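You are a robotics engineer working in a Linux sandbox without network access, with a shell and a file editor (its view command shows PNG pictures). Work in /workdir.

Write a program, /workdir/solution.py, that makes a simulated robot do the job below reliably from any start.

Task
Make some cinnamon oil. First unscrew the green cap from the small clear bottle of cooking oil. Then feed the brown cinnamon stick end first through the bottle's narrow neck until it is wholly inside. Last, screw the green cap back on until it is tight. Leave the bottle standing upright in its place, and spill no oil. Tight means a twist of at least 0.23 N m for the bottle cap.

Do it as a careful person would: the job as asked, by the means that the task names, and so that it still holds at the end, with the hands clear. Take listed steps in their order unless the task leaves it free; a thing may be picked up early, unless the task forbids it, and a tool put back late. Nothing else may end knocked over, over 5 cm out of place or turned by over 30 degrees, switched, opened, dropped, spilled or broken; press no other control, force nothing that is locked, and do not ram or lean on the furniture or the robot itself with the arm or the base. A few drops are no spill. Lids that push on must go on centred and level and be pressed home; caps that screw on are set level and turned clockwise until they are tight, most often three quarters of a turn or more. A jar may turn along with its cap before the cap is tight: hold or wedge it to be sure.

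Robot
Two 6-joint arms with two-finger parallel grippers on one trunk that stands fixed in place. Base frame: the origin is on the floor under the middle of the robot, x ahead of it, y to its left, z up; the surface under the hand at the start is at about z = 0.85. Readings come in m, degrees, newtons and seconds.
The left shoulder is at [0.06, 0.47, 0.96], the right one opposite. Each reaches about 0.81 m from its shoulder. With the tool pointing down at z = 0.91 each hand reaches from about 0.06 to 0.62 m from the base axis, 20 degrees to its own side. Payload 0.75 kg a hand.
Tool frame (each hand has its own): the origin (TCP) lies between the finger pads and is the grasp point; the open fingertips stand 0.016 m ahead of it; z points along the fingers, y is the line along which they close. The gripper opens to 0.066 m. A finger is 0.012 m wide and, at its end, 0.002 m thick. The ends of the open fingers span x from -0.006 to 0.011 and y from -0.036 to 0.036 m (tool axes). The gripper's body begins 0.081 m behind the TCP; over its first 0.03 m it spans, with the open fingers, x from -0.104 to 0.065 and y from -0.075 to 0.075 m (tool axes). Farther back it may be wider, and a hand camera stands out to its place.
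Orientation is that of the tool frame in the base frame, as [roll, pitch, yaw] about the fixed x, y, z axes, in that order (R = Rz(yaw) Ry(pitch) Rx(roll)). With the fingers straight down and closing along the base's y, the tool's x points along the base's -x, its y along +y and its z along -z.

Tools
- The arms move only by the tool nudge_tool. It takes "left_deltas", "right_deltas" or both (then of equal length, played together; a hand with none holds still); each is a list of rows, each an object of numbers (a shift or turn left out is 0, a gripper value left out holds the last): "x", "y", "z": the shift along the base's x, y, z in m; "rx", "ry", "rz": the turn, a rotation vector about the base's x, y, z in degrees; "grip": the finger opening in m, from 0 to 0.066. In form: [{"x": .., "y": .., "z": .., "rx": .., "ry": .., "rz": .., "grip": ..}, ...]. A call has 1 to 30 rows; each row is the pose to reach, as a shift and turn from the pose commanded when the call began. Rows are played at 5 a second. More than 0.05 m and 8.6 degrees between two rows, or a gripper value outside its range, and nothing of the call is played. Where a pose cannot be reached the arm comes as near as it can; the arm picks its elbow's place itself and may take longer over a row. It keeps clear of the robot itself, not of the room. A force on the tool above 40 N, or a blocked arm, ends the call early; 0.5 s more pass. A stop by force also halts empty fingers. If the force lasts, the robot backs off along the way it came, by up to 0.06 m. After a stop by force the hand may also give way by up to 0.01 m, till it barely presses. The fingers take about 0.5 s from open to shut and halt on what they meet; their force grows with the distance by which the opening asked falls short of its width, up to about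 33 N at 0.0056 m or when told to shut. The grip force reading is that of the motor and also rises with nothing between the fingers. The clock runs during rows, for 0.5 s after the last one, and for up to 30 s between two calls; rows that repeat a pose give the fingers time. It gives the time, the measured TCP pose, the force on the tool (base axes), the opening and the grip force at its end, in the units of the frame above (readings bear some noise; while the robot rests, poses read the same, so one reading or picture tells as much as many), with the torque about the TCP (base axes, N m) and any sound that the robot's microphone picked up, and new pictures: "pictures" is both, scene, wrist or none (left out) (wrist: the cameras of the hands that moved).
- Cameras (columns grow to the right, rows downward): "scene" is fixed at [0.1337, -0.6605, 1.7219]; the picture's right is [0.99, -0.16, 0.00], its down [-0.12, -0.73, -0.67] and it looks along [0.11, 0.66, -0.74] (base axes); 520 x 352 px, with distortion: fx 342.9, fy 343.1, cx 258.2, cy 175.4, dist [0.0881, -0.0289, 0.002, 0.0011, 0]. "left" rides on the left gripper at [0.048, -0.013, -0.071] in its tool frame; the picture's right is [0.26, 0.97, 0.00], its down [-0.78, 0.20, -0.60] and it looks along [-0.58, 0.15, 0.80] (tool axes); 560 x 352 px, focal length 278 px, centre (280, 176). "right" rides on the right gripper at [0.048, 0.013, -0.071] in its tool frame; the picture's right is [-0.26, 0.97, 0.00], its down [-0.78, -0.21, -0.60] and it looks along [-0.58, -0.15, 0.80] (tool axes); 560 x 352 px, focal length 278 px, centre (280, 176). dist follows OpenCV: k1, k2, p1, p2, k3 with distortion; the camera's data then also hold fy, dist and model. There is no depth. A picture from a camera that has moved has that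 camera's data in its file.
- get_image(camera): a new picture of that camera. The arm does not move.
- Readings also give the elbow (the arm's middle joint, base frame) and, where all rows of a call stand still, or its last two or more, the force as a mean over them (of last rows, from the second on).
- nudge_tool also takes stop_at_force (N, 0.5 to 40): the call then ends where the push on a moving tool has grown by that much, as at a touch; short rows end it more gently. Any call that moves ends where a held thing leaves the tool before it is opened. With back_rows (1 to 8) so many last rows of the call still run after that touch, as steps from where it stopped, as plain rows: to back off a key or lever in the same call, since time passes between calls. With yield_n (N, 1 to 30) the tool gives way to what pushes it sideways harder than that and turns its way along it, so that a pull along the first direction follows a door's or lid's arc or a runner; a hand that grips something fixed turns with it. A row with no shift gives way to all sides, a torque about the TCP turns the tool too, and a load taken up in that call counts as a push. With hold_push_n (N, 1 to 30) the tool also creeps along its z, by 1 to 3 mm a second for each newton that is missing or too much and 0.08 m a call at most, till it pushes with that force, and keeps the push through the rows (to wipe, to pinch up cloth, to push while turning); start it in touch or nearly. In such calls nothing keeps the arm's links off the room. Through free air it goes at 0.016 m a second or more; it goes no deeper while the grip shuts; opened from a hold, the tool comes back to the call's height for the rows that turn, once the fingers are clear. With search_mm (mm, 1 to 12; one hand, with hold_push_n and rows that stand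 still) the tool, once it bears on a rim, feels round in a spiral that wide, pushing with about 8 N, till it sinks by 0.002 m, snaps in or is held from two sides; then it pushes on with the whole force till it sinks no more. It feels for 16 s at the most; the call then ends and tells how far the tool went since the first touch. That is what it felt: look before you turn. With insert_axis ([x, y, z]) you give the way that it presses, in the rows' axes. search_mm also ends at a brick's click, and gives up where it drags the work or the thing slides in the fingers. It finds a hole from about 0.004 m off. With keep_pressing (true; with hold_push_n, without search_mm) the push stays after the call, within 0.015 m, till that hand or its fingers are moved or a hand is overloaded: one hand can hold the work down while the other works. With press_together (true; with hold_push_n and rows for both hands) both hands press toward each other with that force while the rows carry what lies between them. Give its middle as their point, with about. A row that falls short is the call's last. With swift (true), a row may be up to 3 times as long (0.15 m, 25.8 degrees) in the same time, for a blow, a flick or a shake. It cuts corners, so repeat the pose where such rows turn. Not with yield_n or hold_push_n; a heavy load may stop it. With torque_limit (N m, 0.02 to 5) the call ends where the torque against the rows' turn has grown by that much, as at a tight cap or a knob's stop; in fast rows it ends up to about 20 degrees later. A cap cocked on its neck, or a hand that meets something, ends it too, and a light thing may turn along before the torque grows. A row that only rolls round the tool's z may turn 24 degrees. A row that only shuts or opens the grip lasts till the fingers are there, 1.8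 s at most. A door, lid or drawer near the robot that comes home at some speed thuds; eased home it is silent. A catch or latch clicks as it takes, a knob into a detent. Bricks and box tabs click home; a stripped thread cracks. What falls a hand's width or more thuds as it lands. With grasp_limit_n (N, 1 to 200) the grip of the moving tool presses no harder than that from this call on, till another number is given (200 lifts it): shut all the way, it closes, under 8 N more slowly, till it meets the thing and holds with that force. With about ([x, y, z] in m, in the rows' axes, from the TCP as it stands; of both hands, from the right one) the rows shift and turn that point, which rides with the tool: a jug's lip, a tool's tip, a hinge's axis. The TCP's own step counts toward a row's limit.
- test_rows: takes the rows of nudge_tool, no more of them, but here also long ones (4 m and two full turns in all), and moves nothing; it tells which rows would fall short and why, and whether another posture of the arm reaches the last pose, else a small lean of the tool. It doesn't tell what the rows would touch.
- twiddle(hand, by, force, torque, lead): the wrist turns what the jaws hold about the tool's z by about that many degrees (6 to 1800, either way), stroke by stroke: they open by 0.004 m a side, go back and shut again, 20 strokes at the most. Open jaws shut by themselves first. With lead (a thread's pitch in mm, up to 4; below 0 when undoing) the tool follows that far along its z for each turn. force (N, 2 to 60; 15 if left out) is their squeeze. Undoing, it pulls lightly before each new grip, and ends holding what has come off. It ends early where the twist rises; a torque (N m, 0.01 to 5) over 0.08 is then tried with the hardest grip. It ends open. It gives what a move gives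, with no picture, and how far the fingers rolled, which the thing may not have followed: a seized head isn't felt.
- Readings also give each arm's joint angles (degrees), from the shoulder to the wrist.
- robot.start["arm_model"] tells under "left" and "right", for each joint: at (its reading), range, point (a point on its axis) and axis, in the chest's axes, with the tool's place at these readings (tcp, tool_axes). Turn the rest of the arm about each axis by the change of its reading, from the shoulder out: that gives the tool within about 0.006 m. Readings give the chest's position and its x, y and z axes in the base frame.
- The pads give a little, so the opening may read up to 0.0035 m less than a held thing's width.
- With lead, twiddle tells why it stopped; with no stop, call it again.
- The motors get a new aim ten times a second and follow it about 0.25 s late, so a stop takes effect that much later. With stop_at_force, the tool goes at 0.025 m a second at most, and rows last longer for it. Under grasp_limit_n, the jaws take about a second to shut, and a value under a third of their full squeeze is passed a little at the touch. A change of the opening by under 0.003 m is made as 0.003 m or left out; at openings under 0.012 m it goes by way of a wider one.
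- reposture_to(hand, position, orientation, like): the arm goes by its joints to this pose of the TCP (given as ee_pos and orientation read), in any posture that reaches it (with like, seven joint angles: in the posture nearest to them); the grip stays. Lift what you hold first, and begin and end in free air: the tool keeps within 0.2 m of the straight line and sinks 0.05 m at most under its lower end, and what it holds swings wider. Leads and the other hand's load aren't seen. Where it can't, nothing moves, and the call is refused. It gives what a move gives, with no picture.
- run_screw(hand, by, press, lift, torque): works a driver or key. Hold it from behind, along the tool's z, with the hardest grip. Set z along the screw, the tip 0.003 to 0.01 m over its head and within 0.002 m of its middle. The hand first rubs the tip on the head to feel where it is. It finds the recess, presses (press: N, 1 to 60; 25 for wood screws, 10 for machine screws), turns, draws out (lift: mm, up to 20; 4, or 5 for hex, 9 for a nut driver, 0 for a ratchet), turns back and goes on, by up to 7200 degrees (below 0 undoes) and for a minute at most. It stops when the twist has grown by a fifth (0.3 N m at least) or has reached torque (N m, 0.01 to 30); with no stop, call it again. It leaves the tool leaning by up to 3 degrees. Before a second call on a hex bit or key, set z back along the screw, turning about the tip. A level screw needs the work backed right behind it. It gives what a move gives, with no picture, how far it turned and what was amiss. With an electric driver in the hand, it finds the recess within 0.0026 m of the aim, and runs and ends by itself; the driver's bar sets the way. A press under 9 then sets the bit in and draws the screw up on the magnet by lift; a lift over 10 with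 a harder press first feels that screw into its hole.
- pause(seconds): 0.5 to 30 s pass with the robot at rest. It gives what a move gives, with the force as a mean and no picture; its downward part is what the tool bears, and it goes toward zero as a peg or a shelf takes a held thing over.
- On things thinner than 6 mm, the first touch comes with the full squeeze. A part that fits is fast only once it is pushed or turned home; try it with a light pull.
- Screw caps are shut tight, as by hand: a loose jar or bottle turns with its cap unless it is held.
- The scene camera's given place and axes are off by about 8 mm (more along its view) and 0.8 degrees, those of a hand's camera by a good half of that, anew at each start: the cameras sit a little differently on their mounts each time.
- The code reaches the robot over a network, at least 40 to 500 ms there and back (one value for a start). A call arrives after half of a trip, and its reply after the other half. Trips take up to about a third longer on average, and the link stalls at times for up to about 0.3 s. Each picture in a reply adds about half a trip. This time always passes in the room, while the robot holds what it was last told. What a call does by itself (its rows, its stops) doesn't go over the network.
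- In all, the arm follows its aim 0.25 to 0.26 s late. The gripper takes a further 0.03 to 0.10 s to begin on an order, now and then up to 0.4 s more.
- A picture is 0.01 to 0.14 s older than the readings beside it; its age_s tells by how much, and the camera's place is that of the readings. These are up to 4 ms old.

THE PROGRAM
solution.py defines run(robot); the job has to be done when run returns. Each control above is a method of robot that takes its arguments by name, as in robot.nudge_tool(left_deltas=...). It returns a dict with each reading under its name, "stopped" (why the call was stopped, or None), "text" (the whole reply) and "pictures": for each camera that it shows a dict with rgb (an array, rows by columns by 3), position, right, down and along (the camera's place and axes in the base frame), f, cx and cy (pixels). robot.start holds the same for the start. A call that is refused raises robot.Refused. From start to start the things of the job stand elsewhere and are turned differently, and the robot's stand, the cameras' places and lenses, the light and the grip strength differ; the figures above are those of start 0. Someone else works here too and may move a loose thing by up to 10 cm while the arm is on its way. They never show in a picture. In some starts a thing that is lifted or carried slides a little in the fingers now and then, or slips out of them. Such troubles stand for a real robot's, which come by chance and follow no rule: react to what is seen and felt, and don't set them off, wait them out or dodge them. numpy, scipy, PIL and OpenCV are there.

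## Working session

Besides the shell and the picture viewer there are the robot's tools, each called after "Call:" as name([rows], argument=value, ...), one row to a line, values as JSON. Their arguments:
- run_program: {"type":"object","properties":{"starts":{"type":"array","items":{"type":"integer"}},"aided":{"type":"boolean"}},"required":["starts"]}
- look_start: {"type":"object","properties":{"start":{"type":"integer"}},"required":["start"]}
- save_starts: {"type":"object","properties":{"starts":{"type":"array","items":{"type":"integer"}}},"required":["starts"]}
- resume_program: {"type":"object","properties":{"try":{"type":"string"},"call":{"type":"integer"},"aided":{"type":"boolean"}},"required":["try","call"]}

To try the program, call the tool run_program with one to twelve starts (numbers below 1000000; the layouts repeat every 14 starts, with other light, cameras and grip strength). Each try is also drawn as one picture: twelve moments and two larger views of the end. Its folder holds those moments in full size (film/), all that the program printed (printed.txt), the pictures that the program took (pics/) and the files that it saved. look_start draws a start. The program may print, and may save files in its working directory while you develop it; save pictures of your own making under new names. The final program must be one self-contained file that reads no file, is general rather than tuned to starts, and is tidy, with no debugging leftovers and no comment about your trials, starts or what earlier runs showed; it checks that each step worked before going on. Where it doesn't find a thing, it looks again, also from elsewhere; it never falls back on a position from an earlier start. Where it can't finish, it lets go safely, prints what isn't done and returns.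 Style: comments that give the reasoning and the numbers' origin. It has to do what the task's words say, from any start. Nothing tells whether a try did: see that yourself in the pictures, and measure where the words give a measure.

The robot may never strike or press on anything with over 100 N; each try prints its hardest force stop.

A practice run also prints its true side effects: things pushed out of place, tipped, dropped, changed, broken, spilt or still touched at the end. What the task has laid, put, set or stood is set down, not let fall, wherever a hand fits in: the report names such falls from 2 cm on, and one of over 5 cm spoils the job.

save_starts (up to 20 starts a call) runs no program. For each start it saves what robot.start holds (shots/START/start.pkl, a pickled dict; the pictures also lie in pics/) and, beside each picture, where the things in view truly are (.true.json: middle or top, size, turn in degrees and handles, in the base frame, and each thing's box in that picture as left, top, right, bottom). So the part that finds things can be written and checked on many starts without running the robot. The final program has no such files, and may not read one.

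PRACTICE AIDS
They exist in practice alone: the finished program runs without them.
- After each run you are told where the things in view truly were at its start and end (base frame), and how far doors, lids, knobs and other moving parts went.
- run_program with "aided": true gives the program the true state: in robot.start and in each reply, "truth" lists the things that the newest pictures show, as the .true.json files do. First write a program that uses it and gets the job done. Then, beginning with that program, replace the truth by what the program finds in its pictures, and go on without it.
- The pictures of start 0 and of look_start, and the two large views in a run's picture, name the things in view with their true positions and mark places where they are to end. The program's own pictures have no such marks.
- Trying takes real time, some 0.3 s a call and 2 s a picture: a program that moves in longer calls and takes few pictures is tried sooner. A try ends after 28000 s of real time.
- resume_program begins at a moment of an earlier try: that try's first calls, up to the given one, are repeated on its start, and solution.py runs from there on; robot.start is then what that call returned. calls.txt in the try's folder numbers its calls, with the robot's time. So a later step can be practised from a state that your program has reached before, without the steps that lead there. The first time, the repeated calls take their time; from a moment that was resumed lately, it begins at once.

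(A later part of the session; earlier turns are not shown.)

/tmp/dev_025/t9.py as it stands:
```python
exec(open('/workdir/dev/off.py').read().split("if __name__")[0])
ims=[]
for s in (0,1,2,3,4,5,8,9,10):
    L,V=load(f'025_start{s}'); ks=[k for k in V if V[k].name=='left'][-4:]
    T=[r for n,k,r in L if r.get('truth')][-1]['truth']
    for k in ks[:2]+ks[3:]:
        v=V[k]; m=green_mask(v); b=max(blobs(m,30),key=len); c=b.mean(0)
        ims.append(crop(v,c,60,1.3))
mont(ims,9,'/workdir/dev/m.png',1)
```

```bash
cd /workdir/dev; sed -n 1,380p p4_job.py
```

```text
# ---------------------------------------------------------------- the job

WORK = np.array([0.33, 0.12, CAP_Z])    # the left hand reaches the cap from above here, the right one from the side
ASIDE = np.array([0.45, -0.15, CAP_Z])    # a second place for the bottle, should it be in a hand's way at the first
HANDY = np.array([0.33, -0.06, COUNTER])  # here the right hand can take the stick, clear of both
SPARE = np.array([0.33, 0.32, COUNTER])   # a free spot before the left arm
TIPPING = np.array([0.29, 0.20, COUNTER])   # with the bottle away, the left hand has room to swing here
STICK_VIEW = np.array([-0.024, 0, 0.07])  # with its middle here in the tool frame, the camera sees the whole stick
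GRIP_Z = COUNTER + 0.085                # the bottle's straight wall, under its shoulder
CAP_DEPTH = 0.006                       # the cap's middle this far beyond the TCP keeps the fingertips off the ring
PINCH = np.array([0.004, 0, 0.0115])    # the stick lies here in the tool frame, between the last 9 mm of the pads
STUB = 0.018                            # and this much of it stands out behind them, so that a small slide does not lose it
# Openings that tell that the fingers hold a thing: its width, less up to 3.5 mm that the pads give.
BOTTLE_GRIP, CAP_GRIP, STICK_GRIP = (0.044, 0.056), (0.026, 0.034), (0.007, 0.017)
TIGHT = 0.30                            # N m; the 0.23 asked for, and the scatter of the wrist's friction
SPIN = 168.0                            # the last joint's range is 175 degrees either way

# Places to look from: degrees aside from the straight reach, pitch, roll, and the thing's x and z in the tool frame.
RIGHT_VIEWS = [(0, 50, 0, -0.04, 0.17), (0, 50, 70, -0.015, 0.10), (0, 50, -70, -0.015, 0.10),
               (22, 10, 0, -0.04, 0.13), (-22, 10, 0, -0.04, 0.13), (0, 5, 0, -0.06, 0.15)]
LEFT_VIEWS = [(0, 55, 0, -0.04, 0.16), (25, 55, 0, -0.01, 0.09), (-25, 55, 0, -0.01, 0.09),
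              (0, 90, 0, 0, 0.10), (0, 90, 110, 0, 0.05), (0, 90, -110, 0, 0.05)]
STICK_VIEWS = [(aside, 75, 0, -0.04, 0.17) for aside in (0, 25, -25, 0)]


def grazing(R):
    """The TCP's height at which the fingers' lowest corner is 1 mm off the counter."""
    return COUNTER + 0.001 - (R @ [0.0093, 0, 0.016])[2]


class Job:
    def __init__(self, robot):
        self.link = Link(robot)
        self.left, self.right = Arm(self.link, "left"), Arm(self.link, "right")
        self.bottle = None          # where the bottle stands now, at the height of its shut cap
        self.place = None           # where it belongs
        self.shut = True            # whether the cap is on it
        self.stick_seen = []        # where the stick lay when last seen
        self.stick = None           # once picked up: its free end and its direction in the right hand's frame
        self.cap_depth = CAP_DEPTH  # how far beyond the left TCP the held cap's middle was last seen; None if it's held askew
        self.first_scene = View(robot.start["pictures"]["scene"])

    # ---- getting about

    def beside_bottle(self, points):
        """The points' least distance from the bottle."""
        if self.bottle is None:
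            return 1.0
        beside = np.linalg.norm(points[:, :2] - self.bottle[:2], axis=1) - BOTTLE_R
        return np.hypot(np.maximum(beside, 0), np.maximum(points[:, 2] - CAP_Z - CAP_H / 2, 0)).min()

    def clearance(self, arm, q, other=None):
        """The hand's least distance from the counter, the bottle and the other hand's points."""
        points = arm.hull(q)
        apart = 1.0 if other is None else cdist(points, other).min() - 0.02
        return min(points[:, 2].min() - COUNTER, self.beside_bottle(points), apart)

    def go(self, arm, q):
        """Goes to the joint readings q, by way of raised postures if the hand would else pass too near something."""
        partner = self.right if arm is self.left else self.left
        other, here = partner.hull(partner.joints()), arm.joints()
        routes = [[q]]
        for rise in (0.05, 0.10, 0.16):
            vias = []
            for end in (here, q):
                p, R = arm.pose(end)
                vias.append(arm.solve_near(p + rise * (UP - 0.6 * flat(arm.heading(p))), R, end))
            routes += [route + [q] for route in (vias[:1], vias[1:], vias) if all(via is not None for via in route)]
        enough = min(0.03, self.clearance(arm, here, other), self.clearance(arm, q, other)) - 0.003

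        def room(route):
            return min(enough, *(self.clearance(arm, a + share * (b - a), other)
                                 for a, b in zip([here] + route, route) for share in np.linspace(0, 1, 16)))
        route = next((route for route in routes if room(route) >= enough), None) or max(routes, key=room)
        dbg("go", arm.hand, q.round(0), len(route), "room %.3f" % room(route))
        if room(route) < min(enough, 0.008) or self.beside_bottle(arm.hull(q)) < 0.005:
            raise Trouble(f"there is no free way for the {arm.hand} hand")
        for stop in route:
            arm.travel(stop)

    def reach(self, arm, p, R):
        q = arm.solve(p, R)
        if q is None:
            raise Trouble(f"the {arm.hand} hand cannot reach {np.round(p, 3)}")
        self.go(arm, q)

    def face(self, arm, target, aside, pitch, roll, x, z):
        """Brings the target before the hand's camera, with a flatter hand where it is far off."""
        for flatter in range(0, 50, 8):
            R = tool(arm.heading(target) + aside, max(pitch - flatter, 0), roll)
            q = arm.solve(target - R @ [x, 0, z], R)
            if q is not None and self.beside_bottle(arm.hull(q)) > 0.015:
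                self.go(arm, q)
                return True
        return False

    def withdraw(self, arm, by=0.075):
        """Opens the hand and, if it is at the bottle or the counter, backs it off along its fingers."""
        if arm.opening() < OPEN - 0.005:
            arm.grip(OPEN)
        arm.load = np.zeros((0, 3))
        p, R = arm.pose()
        if p[2] < COUNTER + 0.045 or self.beside_bottle(p[None]) < 0.028:
            arm.move(p - by * R[:, 2], R, 0.008, step=0.012)

    def lay_down(self, arm, spot, pitch=85):
        """Puts what the hand holds on the counter, with the fingers pointing away from the shoulder."""
        R = tool(arm.heading(spot), pitch)
        p = at_height(spot, grazing(R) + 0.001)
        self.reach(arm, p + 0.05 * UP, R)
        arm.move(p + 0.012 * UP, R, step=0.008)
        arm.glide(p, R, step=0.004)
        self.withdraw(arm, 0.05)

    def empty_right_hand(self):
        """Frees the right hand of the bottle or the stick, from wherever a move has ended."""
        arm = self.right
        p, R = arm.pose()
        if arm.grips(STICK_GRIP):
            # It may hang in the neck: draw it out upward first.
            if self.beside_bottle(p + arm.load @ R.T) < 0.02:
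                arm.move(at_height(p, MOUTH_Z + STICK_L + 0.01), R, 0.006, step=0.006)
            self.lay_down(arm, HANDY)
        self.withdraw(arm)

    def sweep(self, arm):
        """The hand camera's views from all over its half of the counter."""
        for heading, distance in ((45, 0.33), (75, 0.33), (70, 0.55), (45, 0.55), (20, 0.5), (10, 0.3)):
            spot = at_height(arm.shoulder, COUNTER + 0.08) + distance * flat(-heading * np.sign(arm.shoulder[1]))
            if self.face(arm, spot, 0, 72, 0, -0.04, 0.24):
                yield arm.look()

    def search(self, arm, finder):
        """What `finder` finds in the scene camera's pictures, then in the hand's. The arm may have been
        hiding the thing from the scene camera, so that looks again after each move."""
        yield from finder(self.link.scene())
        yield from finder(self.first_scene)
        for view in self.sweep(arm):
            yield from finder(view)
            yield from finder(self.link.scene())

    # ---- calibration

    def check_cameras(self):
        for arm in (self.left, self.right):
            pictures = []
            for opening in (0.045, OPEN):
                pictures.append((arm.picture(grip=opening)[0], arm.opening()))
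            origin, axes, agree = fit_mount(pictures, *arm.mount)
            dbg(arm.hand, "mount", mm(origin - arm.mount[0]), turn_of(axes @ arm.mount[1].T).round(1), agree)
            if agree > 0.5:
                arm.mount = origin, axes

    def cap_near(self, view, near, within):
        caps = [cap for cap in caps_in(view) if abs(cap[2] - CAP_Z) < 0.04 and np.linalg.norm((cap - near)[:2]) < within]
        return caps[0] if caps else None

    def survey(self, arm, cap, views, known=None):
        """Looks at the cap from several sides, which calibrates the arm and places the cap; None if
        it isn't there. Views that don't agree mean that the bottle was moved in between: begin anew."""
        for _ in range(3):
            sightings, worst = [], 0
            for number, place in enumerate(views):
                if not self.face(arm, cap, *place):
                    continue
                picture, q = arm.picture()
                view = arm.view(picture, q)
                seen = self.cap_near(view, cap, 0.15)
                if seen is None:
                    dbg("no cap")
                    if number == 0 or len(sightings) < number - 1:
                        return None
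                    continue
                before = arm.zero, arm.shift, arm.mount_shift
                sightings.append((q, view.local(seen)))
                cap, worst = arm.calibrate(sightings, known)
                dbg(arm.hand, mm(seen), mm(cap), "worst %.1f" % worst, arm.zero.round(1), mm(arm.shift), mm(arm.mount_shift))
                if worst > 5:
                    (arm.zero, arm.shift, arm.mount_shift), cap = before, at_height(seen, CAP_Z)
                self.bottle = cap
                if worst > 5:
                    break
            if worst <= 5 and len(sightings) >= 3:
                return cap
        return None

    # ---- the bottle

    def find_bottle(self):
        if self.shut:
            for self.bottle in self.search(self.right, lambda view: cap_spots(view, CAP_Z)):
                dbg("guess", mm(self.bottle))
                if self.survey(self.right, self.bottle, RIGHT_VIEWS) is not None:
                    return
        else:       # the ring is too thin for the scene camera
            for view in self.sweep(self.right):
                ring = find_ring(view, view.on_level(view.centre, RING_Z), 0.12)
                if ring is not None:
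                    self.bottle = at_height(ring, CAP_Z)
                    return
        raise Trouble("the oil bottle was not found")

    def face_bottle(self):
        """Lines the open right hand up before the standing bottle, and gives that last view of it. The
        fingers clear it by only 6 mm a side, so this goes on till a look no longer changes the aim."""
        arm, seen = self.right, self.bottle
        self.empty_right_hand()
        for _ in range(8):
            if seen is None:
                self.find_bottle()
            R = tool(arm.heading(self.bottle), 5)
            before = at_height(self.bottle, GRIP_Z) - 0.065 * R[:, 2]
            if np.any(np.array(arm.off(before, R)) > [0.025, 5]):
                self.reach(arm, before, R)
            arm.move(before, R, 0.0015, tries=3)
            view = arm.look()
            seen = self.cap_near(view, self.bottle, 0.15) if self.shut else find_ring(view, self.bottle, 0.03)
            if seen is not None:
                moved, self.bottle = np.linalg.norm((seen - self.bottle)[:2]), at_height(seen, CAP_Z)
                dbg("before bottle", mm(seen), "moved", mm(moved), truth())
                if moved < 0.004:
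                    return view
        raise Trouble("the oil bottle is not where it was seen")

    def hold_bottle(self):
        """Grips the bottle from the side, once the right hand faces it."""
        arm = self.right
        R = tool(arm.heading(self.bottle), 5)
        arm.move(at_height(self.bottle, GRIP_Z) + 0.002 * R[:, 2], R, 0.0015, tries=3, step=0.008)
        arm.grip(0.0, 200)
        dbg("bottle grip", arm.opening(), arm.read("gripper_force"), truth())
        if not arm.grips(BOTTLE_GRIP):
            raise Trouble("the fingers did not close on the bottle")
        if self.place is None:
            self.place = self.bottle

    def carry_bottle(self, goal):
        """Carries the held bottle towards the goal, 15 mm over the counter: too low to fall over from. Once it has
        slid in the fingers it would drag and tip, so it is looked at every 40 mm and set down if it has."""
        arm, start = self.right, at_height(self.bottle, GRIP_Z)
        view = arm.look()
        wall, (p, R0) = wall_pixels(view, start), arm.pose()
        held = R0.T @ (start - p)
        try:
            for stage in np.linspace(start, at_height(goal, GRIP_Z), int(np.linalg.norm((goal - start)[:2]) / 0.04) + 2):
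                R = turn(UP * (arm.heading(stage) - arm.heading(start))) @ R0
                arm.move(stage - R @ held + 0.015 * UP, R, 0.004, step=0.01)
                before, view = view, arm.look()
                dbg("stage", likeness(before, view, wall).round(2), mm(arm.pose()[0] + R @ held), truth())
                if likeness(before, view, wall) < 0.4:
                    break
        finally:
            # Down in small steps, till the hand stays behind because the bottle stands.
            p, R = arm.pose()
            for height in np.arange(p[2] - 0.004, GRIP_Z - (R @ held)[2] - 0.009, -0.004):
                arm.glide(at_height(p, height), R, step=0.004)
                if arm.pose()[0][2] > height + 0.007:
                    break
            self.bottle = at_height(arm.pose()[0] + R @ held, CAP_Z)
            dbg("set down", mm(arm.pose()[0] + R @ held), arm.opening(), truth())

    def bring_bottle(self, goal):
        """Sees to it that the bottle stands at the goal, and leaves the right hand facing it."""
        for _ in range(12):
            view = self.face_bottle()
            if np.linalg.norm((self.bottle - goal)[:2]) < 0.012:
                return view
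            self.hold_bottle()
            self.carry_bottle(goal)
        raise Trouble("the bottle could not be carried")

    def fetch_bottle(self):
        self.bring_bottle(WORK)
        if self.survey(self.left, self.bottle, LEFT_VIEWS, self.bottle) is None:
            raise Trouble("the left hand's camera does not see the cap")

    def return_bottle(self):
        self.go(self.left, self.left.home)
        if any(np.linalg.norm((middle - self.place)[:2]) < 0.1 for middle, _ in self.stick_seen):
            raise Trouble("the bottle would be stood on the cinnamon stick")
        self.bring_bottle(self.place)
        self.go(self.right, self.right.home)

    # ---- the cap

    def over_bottle(self, height, spin):
        """Brings the left hand straight down over the bottle, with its last joint at `spin`; gives its axes."""
        arm, p = self.left, self.bottle + height * UP
        q = arm.solve(p, tool(arm.heading(p), 90))
        if q is None:
            raise Trouble("the left hand cannot reach the bottle from above")
        q[5] = spin
        self.go(arm, q)
        return arm.pose(q)[1]

    def cap_in_fingers(self, z):
        """The middle of the cap at height z, in the frame of the left hand whose open fingers are round it."""
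        view = self.left.look()
        p, R = self.left.pose()
        cap, _, share = fit_cap(view, at_height(p, z), play=1e-4)
        dbg("cap in fingers", mm(R.T @ (cap - p)), round(share, 2))
        if share < 0.5:
            raise Trouble("the cap is not between the left hand's fingers")
        return R.T @ (cap - p)

    def grip_cap(self, z, spin):
        """Grips the cap at height z on the bottle, if it is there, with the wrist at `spin` and right on the wrist's
        axis: else turning would drag the bottle round. Seen before and after a half turn, that axis lies midway."""
        arm = self.left
        self.withdraw(arm, 0.04)
        R = self.over_bottle(0.04, spin - np.sign(spin) * 180)
        seen = self.cap_near(arm.look(), self.bottle, 0.03)
        if seen is None:
            return False
        arm.move(at_height(seen, z + CAP_DEPTH), R, 0.0015, tries=3, step=0.008)
        first = self.cap_in_fingers(z)
        arm.play([arm.aim + [0, 0, 0, 0, 0, np.sign(spin) * 180]])
        off = self.cap_in_fingers(z)
        aim, R = at_height((first + off) / 2, CAP_DEPTH), R @ turn([0, 0, 180])
        for _ in range(6):
            if np.all(np.abs(off - aim) < [0.0007, 0.0007, 0.0015]):
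                break
            arm.glide(arm.pose()[0] + R @ (off - aim), R, free=True)
            off = self.cap_in_fingers(z)
        arm.grip(0.0, 200)
        dbg("cap grip", arm.opening(), arm.read("gripper_force"), mm(aim), truth())
        if not arm.grips(CAP_GRIP):
            raise Trouble("the fingers did not close on the cap")
        return True

    def unscrew(self):
        arm = self.left
        if not self.right.grips(BOTTLE_GRIP):
            self.face_bottle()
            self.hold_bottle()
        lifted = arm.grips(CAP_GRIP) and arm.pose()[0][2] > CAP_Z + 0.03
        if not lifted and self.grip_cap(CAP_Z, -SPIN):
            arm.twist(30, 4)        # slowly while it is tight
            arm.twist(SPIN - arm.aim[5], 8)
            dbg("turned", arm.read("ft_torque"), arm.opening(), truth())
            # A light pull tells whether it is off: else the hand stays down or the bottle comes along.
            (p, R), bottle_height = arm.pose(), self.right.pose()[0][2]
            arm.glide(p + 0.014 * UP, R, step=0.003)
            risen, dragged = arm.pose()[0][2] - p[2], self.right.pose()[0][2] - bottle_height
            dbg("pull", mm(risen), mm(dragged), arm.opening(), truth())
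            if risen - dragged < 0.006:
                arm.glide(p, R, step=0.003)
                raise Trouble("the cap has not come off")
            arm.move(p + 0.06 * UP, R, 0.005, step=0.008)
        if find_ring(arm.look(), self.bottle, 0.015) is None:
            raise Trouble("the open neck is not seen")
        self.shut, self.cap_depth = False, CAP_DEPTH

    def held_cap(self, view):
        """The middle of the held cap's open side and the cap's axis, in the left hand's frame."""
        p, R = self.left.pose()
        for deeper in (0, 0.005, 0.01):     # it may have slid towards the fingertips
            cap, axis, share = fit_cap(view, p + R @ [0, 0, self.cap_depth + deeper], -R[:, 2])
            if share > 0.7:
                self.cap_depth = (cap - p) @ R[:, 2]
                dbg("held cap", mm(R.T @ (cap - p)), np.degrees(axis @ R)[:2].round(1), round(share, 2))
                return (cap - CAP_H / 2 * axis - p) @ R, axis @ R
        raise Trouble("the cap is not seen in the left hand")

    def set_cap_on(self):
        """Sets the cap level on the neck and lets it go. It has about 1 mm of play there, so the hand's camera steers it by
        the ring till it hovers close over the mouth. The bottle is left free to centre itself."""
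        arm = self.left
        upright = self.over_bottle(0.065, SPIN)
        hover = 0.012
        for _ in range(24):
            view = arm.look()
            p, R = arm.pose()
            rim, axis = self.held_cap(view)
            ring = find_ring(view, self.bottle, 0.012, play=1e-4, least=0.3)    # the cap hides half of it
            if ring is None:
                arm.move(self.bottle + 0.065 * UP, upright, 0.005)
                raise Trouble("the open neck is not seen under the cap")
```

```bash
cd /workdir/dev; sed -n 381,741p p4_job.py; cat off.py; cat sum.py
```

```text
            self.bottle, mouth = at_height(ring, CAP_Z), at_height(ring, MOUTH_Z)
            # A tilt of a few degrees is within the fit's error, and within the cap's play.
            level = swing(upright @ axis, UP) @ upright if angle(axis, -UP) > 5 else upright
            gap = p + R @ rim - mouth
            dbg("gap", mm(gap), truth())
            if np.linalg.norm(gap[:2]) < 0.0007 and gap[2] < 0.0055:
                # Try it 5 mm deep. On the rim it would stay behind, or tilt in the fingers.
                arm.glide(mouth - 0.005 * UP - level @ rim, level, step=0.003)
                rim, axis = self.held_cap(arm.look())
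                p, R = arm.pose()
                dbg("tried", mm(p + R @ rim - mouth), angle(R @ axis, UP), truth())
                if (p + R @ rim)[2] < MOUTH_Z - 0.0025 and angle(R @ axis, UP) < 7:
                    arm.glide(mouth - 0.011 * UP - level @ rim, level, step=0.003)
                    dbg("seated", mm(arm.pose()[0] + R @ rim - mouth), truth())
                    self.shut = True
                    self.withdraw(arm, 0.04)
                    return
                arm.glide(at_height(p + R @ rim, MOUTH_Z + 0.008) - R @ rim, R, step=0.004)
            else:
                arm.glide(mouth + hover * UP - level @ rim, level, step=0.008, free=True)
                hover = 0.004
        raise Trouble("the cap does not go over the neck")

    def find_cap(self):
        """The fallen cap's middle and axis, seen closely by the left hand's camera."""
        def spots(view):
            return cap_spots(view, COUNTER + CAP_H / 2)
        for guess in chain(spots(self.left.look()), self.search(self.left, spots)):
            dbg("cap guess", mm(guess), truth())
            if self.face(self.left, guess, 0, 55, 0, -0.015, 0.09):
                found = fallen_cap(self.left.look())
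                if found is not None:
                    return found
        raise Trouble("the cap has fallen and was not found")

    def regain_cap(self):
        """Picks the fallen cap up, with the bottle out of the way. Over the counter the hand can swing by a quarter
        turn: that tips a cap from open side up onto its side, and from its side over onto its rim."""
        arm, ahead = self.left, self.left.heading(TIPPING)
        self.cap_depth = None
        if arm.grips(CAP_GRIP):
            self.lay_down(arm, SPARE)
        self.withdraw(arm, 0.04)
        self.go(arm, arm.home)
        self.bring_bottle(ASIDE)
        self.go(self.right, self.right.home)
        for _ in range(10):
            cap, axis = self.find_cap()
            pinch = np.array([0.002, 0, 0.0095])    # an upright hand's fingertips stop 1.5 mm short of the counter
            if not axis[2]:
                axis *= np.sign(axis @ flat(ahead - 90))    # the first tipping leaves its closed side this way
                # Taken with the hand leaning back, it lies nearly flat when let go, and does not roll away.
                R, leave = tool(heading_of(axis), 120), tool(ahead + 90, 40)
                if arm.solve(cap - 0.05 * R[:, 2], R) is None:
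                    R = tool(heading_of(axis), 90)
            elif axis[2] < 0 and np.linalg.norm(cap - TIPPING) < 0.04:
                R, leave, pinch = tool(ahead + 90, 40), tool(ahead - 90, 50, 180), PINCH
            else:
                R, leave = tool(arm.heading(cap), 90), tool(ahead, 90)
            p = cap - R @ pinch
            self.reach(arm, p - 0.04 * R[:, 2], R)
            arm.move(p - 0.02 * R[:, 2], R, 0.0015, step=0.008)
            for _ in range(2):
                arm.glide(p, R, step=0.005)
            arm.grip(0.0, 200)
            dbg("cap pinch", axis, arm.opening(), mm(arm.pose()[0] - p), truth())
            if arm.grips(CAP_GRIP):
                arm.move(p + 0.04 * UP, R, 0.005, step=0.008)
                if axis[2] > 0:
                    self.cap_depth = pinch[2]
                    self.go(arm, arm.home)
                    return
                slant = np.radians(angle(leave @ R.T @ axis, UP))
                p = TIPPING + (CAP_R * np.sin(slant) + CAP_H / 2 * abs(np.cos(slant)) + 0.001) * UP - leave @ pinch
                self.reach(arm, p + 0.04 * UP, leave)
                arm.move(p + 0.01 * UP, leave, 0.002, step=0.008)
                arm.glide(p, leave, step=0.004)
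                dbg("cap tipped", truth())
            self.withdraw(arm, 0.05)
        raise Trouble("the fallen cap could not be picked up")

    def tighten(self):
        """One clockwise stroke of the wrist. Gives how far it turned and the greatest twist beyond the wrist's
        own friction. The twist builds up over the last 30 degrees of the thread, to about 0.4 N m at its end."""
        arm = self.left
        arm.lean(-0.003 * UP)
        start, readings, since = arm.joints()[5], [], 0
        while arm.aim[5] > -SPIN and since < 28:
            step = 4 if since else 14
            arm.twist(-step, 5)
            readings.append(arm.read("ft_torque")[2])
            twist = readings[-1] - min(np.median(readings), 0.15)
            if twist > 0.45:
                break
            since = since + 4 if twist > 0.12 else 0
        dbg("tight", readings[-9:], round(start - arm.joints()[5]), np.median(readings), arm.opening(), truth())
        return start - arm.joints()[5], max(readings[-3:]) - min(np.median(readings), 0.15)

    def screw_on(self):
        if not self.shut and (self.cap_depth is None or not self.left.grips(CAP_GRIP)):
            # It has slipped from the fingers, perhaps onto the neck.
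            self.shut = self.cap_near(self.face_bottle(), self.bottle, 0.02) is not None
            if not self.shut:
                self.regain_cap()
        if not self.shut:
            self.bring_bottle(WORK)
            self.set_cap_on()
        self.face_bottle()
        self.hold_bottle()
        turned = 0
        for _ in range(2):
            if not self.grip_cap(CAP_Z + 0.75 * PITCH, SPIN):
                raise Trouble("the cap is not on the neck")
            stroke, twist = self.tighten()
            turned += stroke
            self.withdraw(self.left, 0.04)
            if twist > TIGHT:
                break
        # A cap that binds long before its three quarter turn sits askew; one that never binds has not taken the thread.
        if twist <= TIGHT or turned < 200:
            self.unscrew()
            raise Trouble("the cap has not taken the thread")

    # ---- the stick

    def find_stick(self):
        """The stick's middle and direction, or None. The right hand's camera has to see it alike from two
        sides: that sorts out mirror images, and tells whether it lies or stands on end."""
        guesses, self.stick_seen = chain(self.stick_seen, self.search(self.right, sticks_in)), []
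        for guess, _ in guesses:
            dbg("stick guess", mm(guess))
            seen = []
            for place in STICK_VIEWS:
                if self.face(self.right, guess, *place):
                    view = self.right.look()
                    self.stick_seen = [stick for stick in (confirmed(stick, view) for stick in seen) if stick]
                    seen = sticks_in(view)
                    dbg("stick", [(mm(m), w.round(2)) for m, w in seen], len(self.stick_seen))
                    if self.stick_seen:
                        return self.stick_seen[0]
                    if not seen:
                        break
                    guess = seen[0][0]
        return None

    def stick_grips(self, middle, way):
        """Ways to pinch the stick: their cost, the hand's pose, how far it leans from square to the stick, and
        the direction of the end that stays free; that is None for a grip by the middle, to fetch it nearer."""
        heading = self.right.heading(middle)
        if way[2]:
            for aside in (0, 20, -20, 40, -40):
                R = tool(heading + aside, 25, 180)      # any flatter, the hand's body would meet the counter
                yield abs(aside), middle + (STICK_L / 2 - STUB) * UP - R @ PINCH, R, 25, -UP
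            return
        # Pinched with much lean it would later hang from a steep hand, which hardly reaches the bottle.
        grips = [(4 * abs(lean - 10), lean, 0, STICK_L / 2 - STUB) for lean in (10, 18, 0, 25)]
        # Fingers that close askew swivel the light stick into line.
        grips += [(500 + lean + 2 * abs(skew), lean, skew, 0) for lean in (25, 36, 48) for skew in range(-45, 46, 15)]
        for free in (way, -way):
            for cost, lean, skew, back in grips:
                R = tool(heading_of(free) + skew, 90 - lean)
                p = at_height(middle - back * free - R @ PINCH, grazing(R))
                yield cost + 0.3 * angle(flat(heading), flat(heading_of(free) + skew)), p, R, lean, free if back else None

    def stick_grip(self, middle, way):
        """The best of those that the arm can reach, clear of the bottle; or None."""
        arm = self.right
        for _, p, R, lean, free in sorted(self.stick_grips(middle, way), key=lambda grip: grip[0]):
            if np.linalg.norm(p - 0.2 * R[:, 2] - arm.shoulder) < 0.61:     # a quick test: the wrist's reach
                qs = [arm.solve(at, R) for at in (p, middle - R @ STICK_VIEW)]
                if all(q is not None and q[2] > 30 and self.beside_bottle(arm.hull(q)) > 0.015 for q in qs):
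                    return p, R, lean, free
        return None

    def pinch_stick(self):
        """Goes down to the stick and pinches it, unless the last look shows that it has been moved.
        Tells whether it is now held by one end."""
        arm = self.right
        found = self.find_stick()
        grip = found and self.stick_grip(*found)
        if not grip:
            # The bottle may be hiding it, or leave the hand no room beside it.
            near = found[0] if found else WORK
            self.bring_bottle(max((WORK, ASIDE), key=lambda spot: np.linalg.norm(spot - near)))
            raise Trouble("the cinnamon stick was not found within reach")
        (middle, way), (p, R, lean, free) = found, grip
        self.reach(arm, middle - R @ STICK_VIEW, R)
        shift = (confirmed(found, arm.look()) or found)[0] - middle
        dbg("stick close", mm(shift), lean, free, truth())
        p, middle = p + shift, middle + shift
        arm.move(p - 0.02 * R[:, 2], R, 0.002, grip=0.05, step=0.01)
        if not stick_at(arm.look(), middle, way):
            dbg("stick gone")
            return False
        for _ in range(2):
            arm.glide(p, R, step=0.005)
        dbg("down", mm(arm.pose()[0] - p), arm.read("force"))
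        arm.grip(0.0, 15)       # half the full squeeze: rolled bark is brittle
        p, R = arm.pose()
        dbg("stick grip", arm.opening(), arm.read("gripper_force"), truth())
        if not arm.grips(STICK_GRIP):
            return False
        self.stick_seen = []
        if free is not None:
            self.stick = R.T @ (middle + STICK_L / 2 * free - p), R.T @ free
            arm.load = self.stick[0] - np.outer([0, 0.03], self.stick[1])
        arm.move(p + 0.04 * UP, R, 0.005, step=0.008)
        dbg("stick up", arm.opening(), free, truth())
        if free is None:
            self.lay_down(arm, HANDY, 90 - lean)
            self.stick_seen = [(HANDY, way)]
        return free is not None

    def watch(self, aside):
        """Has the left hand's camera look at the bottle's mouth from the side, past the cap in its fingers."""
        if not self.face(self.left, at_height(self.bottle, MOUTH_Z + 0.025), aside, 38, -90, 0, 0.12):
            raise Trouble("the left hand cannot look at the bottle's mouth")

    def stick_pose(self, height):
        """The right hand's pose that hangs the stick upright with its end `height` over the mouth."""
        tip, way = self.stick
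        R = tool(self.right.heading(self.bottle) + 30, 10, 180)
        R = swing(R @ way, -UP) @ R
        return at_height(self.bottle, MOUTH_Z + height) - R @ tip, R

    def sight_stick(self):
        """The held stick as the left camera sees it, in the right hand's frame: the eye, the normal of the plane through the
        stick's middle line, and the ray to its end. The ring places the camera, so that all is relative to the mouth."""
        view = self.left.look()
        ring = find_ring(view, self.bottle, 0.015)
        if ring is None:
            raise Trouble("the bottle's mouth is not seen")
        view.origin = view.origin + at_height(self.bottle, RING_Z) - ring
        p, R = self.right.pose()
        tip, way = p + R @ self.stick[0], R @ self.stick[1]
        pixels = hanging_stick(view, tip - 0.05 * way, tip)
        keep("stick", pixels=pixels, guess=view.project(np.array([tip - 0.05 * way, tip])), ring=ring)
        if pixels is None:
            raise Trouble("the stick is not seen over the mouth")
        rays = view.ray(pixels) @ R
        return (view.origin - p) @ R, unit(np.cross(*rays)), rays[1]

    def place_stick(self, sights):
        """Fits the stick's end and direction in the hand to the sights; gives how far that shifts the end."""
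        tip, way = self.stick

        def misfit(x):
            end, gaps = tip + x[:3], []
            for eye, normal, ray in sights:
                # Its middle line is good to half a pixel, its blunt end to three.
                gaps += [(end - eye) @ normal / 0.0003, unit(way + x[3:]) @ normal / 0.01,
                         (end - eye) @ np.cross(normal, ray) / 0.002]
            return np.r_[gaps, x[:3] / 0.01, x[3:] / 0.2]
        x = least_squares(misfit, np.zeros(6), x_scale=0.01).x
        self.stick = tip + x[:3], unit(way + x[3:])
        self.right.load = self.stick[0] - np.outer([0, 0.03], self.stick[1])
        dbg("stick fit", mm(x[:3]), round(angle(way, self.stick[1]), 1), truth())
        return np.linalg.norm(x[:3])

    def feed_stick(self):
        """Hangs the stick over the mouth, where it has 4 mm of play all round, and lowers it in as far as the fingers allow."""
        arm = self.right
        p, R = self.stick_pose(0.03)
        # The stick swings wide as the hand turns over, so that ends a hand's width short of the bottle.
        self.reach(arm, p - 0.11 * flat(heading_of(R[:, 2])), R)
        self.watch(-25)
        arm.move(p, R)
        for side in (25, -25, 25, -25, 25):
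            sights = [self.sight_stick()]
            self.watch(side)
            shift = self.place_stick(sights + [self.sight_stick()])
            if shift < 0.003:
                break
            arm.move(*self.stick_pose(0.015), 0.002, step=0.006)
        else:
            raise Trouble("the stick does not keep still in the fingers")
        arm.move(*self.stick_pose(0.008), 0.0012, step=0.006)
        arm.glide(*self.stick_pose(-0.01), step=0.005)
        eye, normal, _ = self.sight_stick()
        p, R = arm.pose()
        beside = abs(((at_height(self.bottle, MOUTH_Z) - p) @ R - eye) @ normal)
        dbg("in", mm(beside), mm(p - self.stick_pose(-0.01)[0]), truth())
        if beside > 0.007 or arm.off(*self.stick_pose(-0.01))[0] > 0.007:
            raise Trouble("the stick has missed the mouth")
        depth = (self.stick[0] - PINCH) @ self.stick[1] - 0.02
        arm.glide(*self.stick_pose(-depth), step=0.005)
        dbg("deep", mm(depth), mm(arm.pose()[0] - self.stick_pose(-depth)[0]), truth())
        arm.grip(0.04)
        self.withdraw(arm)
        dbg("dropped", truth())

    def put_stick_in(self):
        self.go(self.left, self.left.home)
        view = self.face_bottle()
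        # A stick that slipped from the fingers over the mouth may be inside already.
        if self.stick is not None and stick_inside(view, self.bottle):
            return
        for _ in range(8):
            if self.pinch_stick():
                break
            self.withdraw(self.right, 0.03)
        else:
            raise Trouble("the cinnamon stick could not be picked up")
        mark(self, "feed_stick")
        self.feed_stick()
        if not stick_inside(self.face_bottle(), self.bottle):
            raise Trouble("the cinnamon stick is not seen wholly inside the bottle")

    # ---- giving up

    def let_go(self):
        """Puts down whatever the hands hold and takes them out of the way."""
        def empty_left_hand():
            if self.left.grips(CAP_GRIP) and not self.shut:
                self.lay_down(self.left, SPARE)
            else:
                self.withdraw(self.left, 0.04)

        for step in (empty_left_hand, self.empty_right_hand, lambda: self.place is None or self.return_bottle(),
                     self.empty_right_hand, lambda: self.go(self.left, self.left.home),
                     lambda: self.go(self.right, self.right.home)):
            with suppress(Trouble):
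                step()


STEPS = [(Job.check_cameras, "checking the cameras"),
         (Job.fetch_bottle, "fetching the bottle"),
         (Job.unscrew, "unscrewing the cap"),
         (Job.put_stick_in, "putting the cinnamon stick in"),
         (Job.screw_on, "screwing the cap on tight"),
         (Job.return_bottle, "standing the bottle in its place")]


def attempt(job, step, name):
    """Each step begins by looking at how things stand, so after a setback it can simply be run again."""
    for _ in range(5):
        try:
            step(job)
            return True
        except Trouble as trouble:
            print(f"Setback in {name}: {trouble}.")
            dbg("TROUBLE", trouble, truth())
    return False


def run(robot):
    job, undone = Job(robot), []
    for number, (step, name) in enumerate(STEPS):
        mark(job, step.__name__)
        if attempt(job, step, name):
            continue
        if step is Job.put_stick_in:
            undone.append(name)     # the bottle is still to be shut and put back
            continue
        undone += [name for _, name in STEPS[number:]]
        job.let_go()
        break
    if undone:
        print(f"Not done: {', '.join(undone)}.")
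    else:
        print("Done: the stick is in the oil, the cap is tight and the bottle stands in its place.")
import sys,glob,pickle,os; sys.path.insert(0,'/workdir/dev')
from mont import mont
for _f in sorted(glob.glob('/workdir/dev/p[0-9]_*.py')): exec(compile(open(_f).read(),_f,'exec'))
np.set_printoptions(suppress=True,linewidth=200,precision=4)
def dbg(*a): print(*a)
def keep(*a,**k): pass
def rundir(run): return sorted(glob.glob(f'/workdir/runs/{run}*'))[-1] if not glob.glob(f'/workdir/runs/{run}') else f'/workdir/runs/{run}'
def load(run):
    L=pickle.load(open(rundir(run)+'/log.pkl','rb')); V={}
    for i,(n,kw,r) in enumerate(L):
        for c,p in (r.get('pictures') or {}).items():
            v=View(p); v.name=c; v.i=i; v.kw={}; V[i if n!='start' or c=='scene' else (-1 if c=='left' else -2)]=v
            if c!='scene':
                for n2,k2,_ in L[i+1:i+4]:
                    if n2=='keep' and k2['tag']=='view' and k2['pic'] is p: v.origin,v.axes,v.kw=k2['origin'],k2['axes'],k2
    return L,V
def dots(im,px,col=(255,0,0),s=1,r=.6):
    for u in np.atleast_2d(px):
        if np.all(np.abs(u)<1e4): cv2.circle(im,tuple(np.round(((u+.5)*s-.5)*16).astype(int)),int(16*r),col,-1,cv2.LINE_AA,4)
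def lab(im,t): cv2.putText(im,str(t),(4,14),0,0.45,(255,255,0),1); return im
def crop(v,c,h,s,g=1,px=None):
    M=np.array([[s,0,(h-c[0])*s+(s-1)/2],[0,s,(h-c[1])*s+(s-1)/2]],float)
    im=cv2.warpAffine((255*(v.rgb/255.)**g).astype(np.uint8),M,(int(2*h*s),int(2*h*s)),flags=cv2.INTER_CUBIC)
    if px is not None: dots(im,np.asarray(px)-c+h,s=s,r=.9)
    return lab(im,v.i)
if __name__=='__main__':
    L,V=load(sys.argv[1])
    if len(sys.argv)==2: print(' '.join(f'{i}{v.name[0]}' for i,v in V.items())); sys.exit()
    sel=eval(sys.argv[2]); ks=list(V)
    mont([lab(V[k].rgb.copy(),f'{k} {V[k].name}') for k in sel],int(sys.argv[3]) if len(sys.argv)>3 else 3,'/workdir/dev/m.png',float(sys.argv[4]) if len(sys.argv)>4 else 1)
import sys,glob,re
for d in sorted(glob.glob(f'/workdir/runs/{sys.argv[1]}_*'),key=lambda d:int(d.split('start')[-1])):
    t=open(d+'/dbg.txt').read(); out=[d.split('/')[-1]]
    z=[float(m.split()[2]) for m in re.findall(r'held cap \[([^]]*)\]',t)]
    out+=['capz %.0f n%d'%(max(z),len(z))] if z else []
    st=[float(m) for m in re.findall(r'stage (\S+)',t)]
    out+=['slides %d minlike %.2f maxbad %.2f'%(sum(x<.4 for x in st),min([x for x in st if x>=.4]+[1]),max([x for x in st if x<.4]+[0]))]
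    tl=[int(m) for m in re.findall(r'coo\([^)]* t(\d+)\)',t)]
    out+=['tilt %d'%max(tl)] if tl else []
    out+=['set '+','.join(re.findall(r'set down.*coo\(-?\d+,-?\d+,(\d+)',t))]
    out+=['tried %d'%len(re.findall('tried',t))]
    out+=['in '+m for m in re.findall(r'inside (\S+ \S+)',t)]
    out+=['T'+m[0].split(',')[-1]+' '+m[1] for m in re.findall(r'tight \[([^]]*)\] (\d+)',t)]
    out+=re.findall(r'(?:TROUBLE|SOUND|Trouble:|Error:)(.{0,60})',t)
    print(*out)
```

```bash
cd /workdir; ls runs | tail -40 | tr '\n' ' '; ls shots | tr '\n' ' '; grep -l "t9[0-9])\|t8[5-9])" runs/03[1-4]*/dbg.txt; grep -h DROPPED runs/03[1-3]*/dbg.txt; cat dev/x8.py; cat dev/t9.py
```

```text
029_start41 029_start42 029_start43 029_start44 029_start45 029_start46 029_start47 029_start48 030_start49 030_start50 030_start52 030_start54 030_start55 030_start57 030_start61 031_start39 031_start43 031_start45 031_start46 031_start50 031_start55 032_start39 032_start43 032_start44 032_start45 032_start48 032_start52 033_start46 034_start12 034_start30 034_start35 034_start57 034_start62 034_start63 034_start64 034_start65 034_start66 034_start67 034_start68 034_start7 0 1 10 11 12 13 14 15 16 17 18 19 2 20 21 22 23 24 25 26 27 28 29 3 30 31 32 33 34 35 36 37 38 39 4 5 6 7 8 9 runs/031_start39/dbg.txt
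runs/031_start43/dbg.txt
runs/031_start45/dbg.txt
runs/031_start46/dbg.txt
runs/031_start50/dbg.txt
runs/031_start55/dbg.txt
runs/032_start39/dbg.txt
runs/032_start43/dbg.txt
runs/032_start44/dbg.txt
runs/032_start45/dbg.txt
runs/032_start48/dbg.txt
runs/032_start52/dbg.txt
runs/034_start12/dbg.txt
runs/034_start30/dbg.txt
runs/034_start35/dbg.txt
runs/034_start57/dbg.txt
runs/034_start63/dbg.txt
runs/034_start64/dbg.txt
runs/034_start65/dbg.txt
runs/034_start66/dbg.txt
runs/034_start67/dbg.txt
runs/034_start68/dbg.txt
runs/034_start7/dbg.txt
[257 233s] DROPPED coo(327,123,939 y34 t0) cin(398,29,856 y50 t123) bot(296,471,1154 y-104 t2)
[211 178s] DROPPED coo(343,114,939 y157 t0) cin(345,4,856 y115 t123) bot(288,214,1215 y16 t4)
[218 185s] DROPPED coo(335,122,939 y97 t0) cin(308,84,892 y-110 t90) bot(298,473,1155 y-44 t4)
[180 157s] DROPPED coo(335,112,939 y51 t0) cin(372,91,892 y-29 t90) bot(298,471,1155 y-90 t2)
[239 240s] DROPPED coo(322,126,939 y-35 t0) cin(366,55,856 y136 t180) bot(298,475,1151 y-176 t5)
[207 181s] DROPPED coo(352,113,939 y161 t0) cin(388,132,892 y-89 t90) bot(297,473,1156 y20 t3)
[296 269s] DROPPED coo(328,123,939 y34 t0) cin(296,139,892 y30 t90) bot(297,470,1149 y-107 t4)
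[224 187s] DROPPED coo(343,115,939 y156 t0) cin(400,47,856 y151 t123) bot(288,214,1217 y16 t4)
[221 191s] DROPPED coo(325,126,939 y-153 t0) cin(379,63,856 y98 t180) bot(297,470,1153 y67 t3)
[208 181s] DROPPED coo(338,120,939 y96 t0) cin(355,151,892 y-143 t90) bot(297,473,1156 y-44 t4)
[265 255s] DROPPED coo(339,112,939 y170 t0) cin(298,124,892 y76 t90) bot(296,468,1157 y29 t3)
[236 232s] DROPPED coo(334,115,939 y180 t0) cin(300,-63,856 y-144 t123) bot(298,475,1153 y39 t4)

def _turn(job):
    job.go(job.right,job.right.home)
    job.grip_cap(CAP_Z,SPIN); job.left.twist(-70,6); job.withdraw(job.left,0.04); job.go(job.left,job.left.home); job.link.scene()
STEPS[2:]=[(_turn,'turn')]
exec(open('/workdir/dev/off.py').read().split("if __name__")[0])
for s in (0,1,2,3,4,5,8,9,10):
    L,V=load(f'025_start{s}'); ks=[k for k in V if V[k].name=='left'][-4:]
    sc=[V[k] for k in V if V[k].name=='scene'][-1]
    T=[r for n,k,r in L if r.get('truth')][-1]['truth']; print(s,[x['centre'] for x in T if x['name']=='bottle cap' and x['centre'][2]<.9],'scene',np.round(cap_spots(sc,.858)[:3],3).tolist())
    for k in ks[:2]: fallen_cap(V[k])
```

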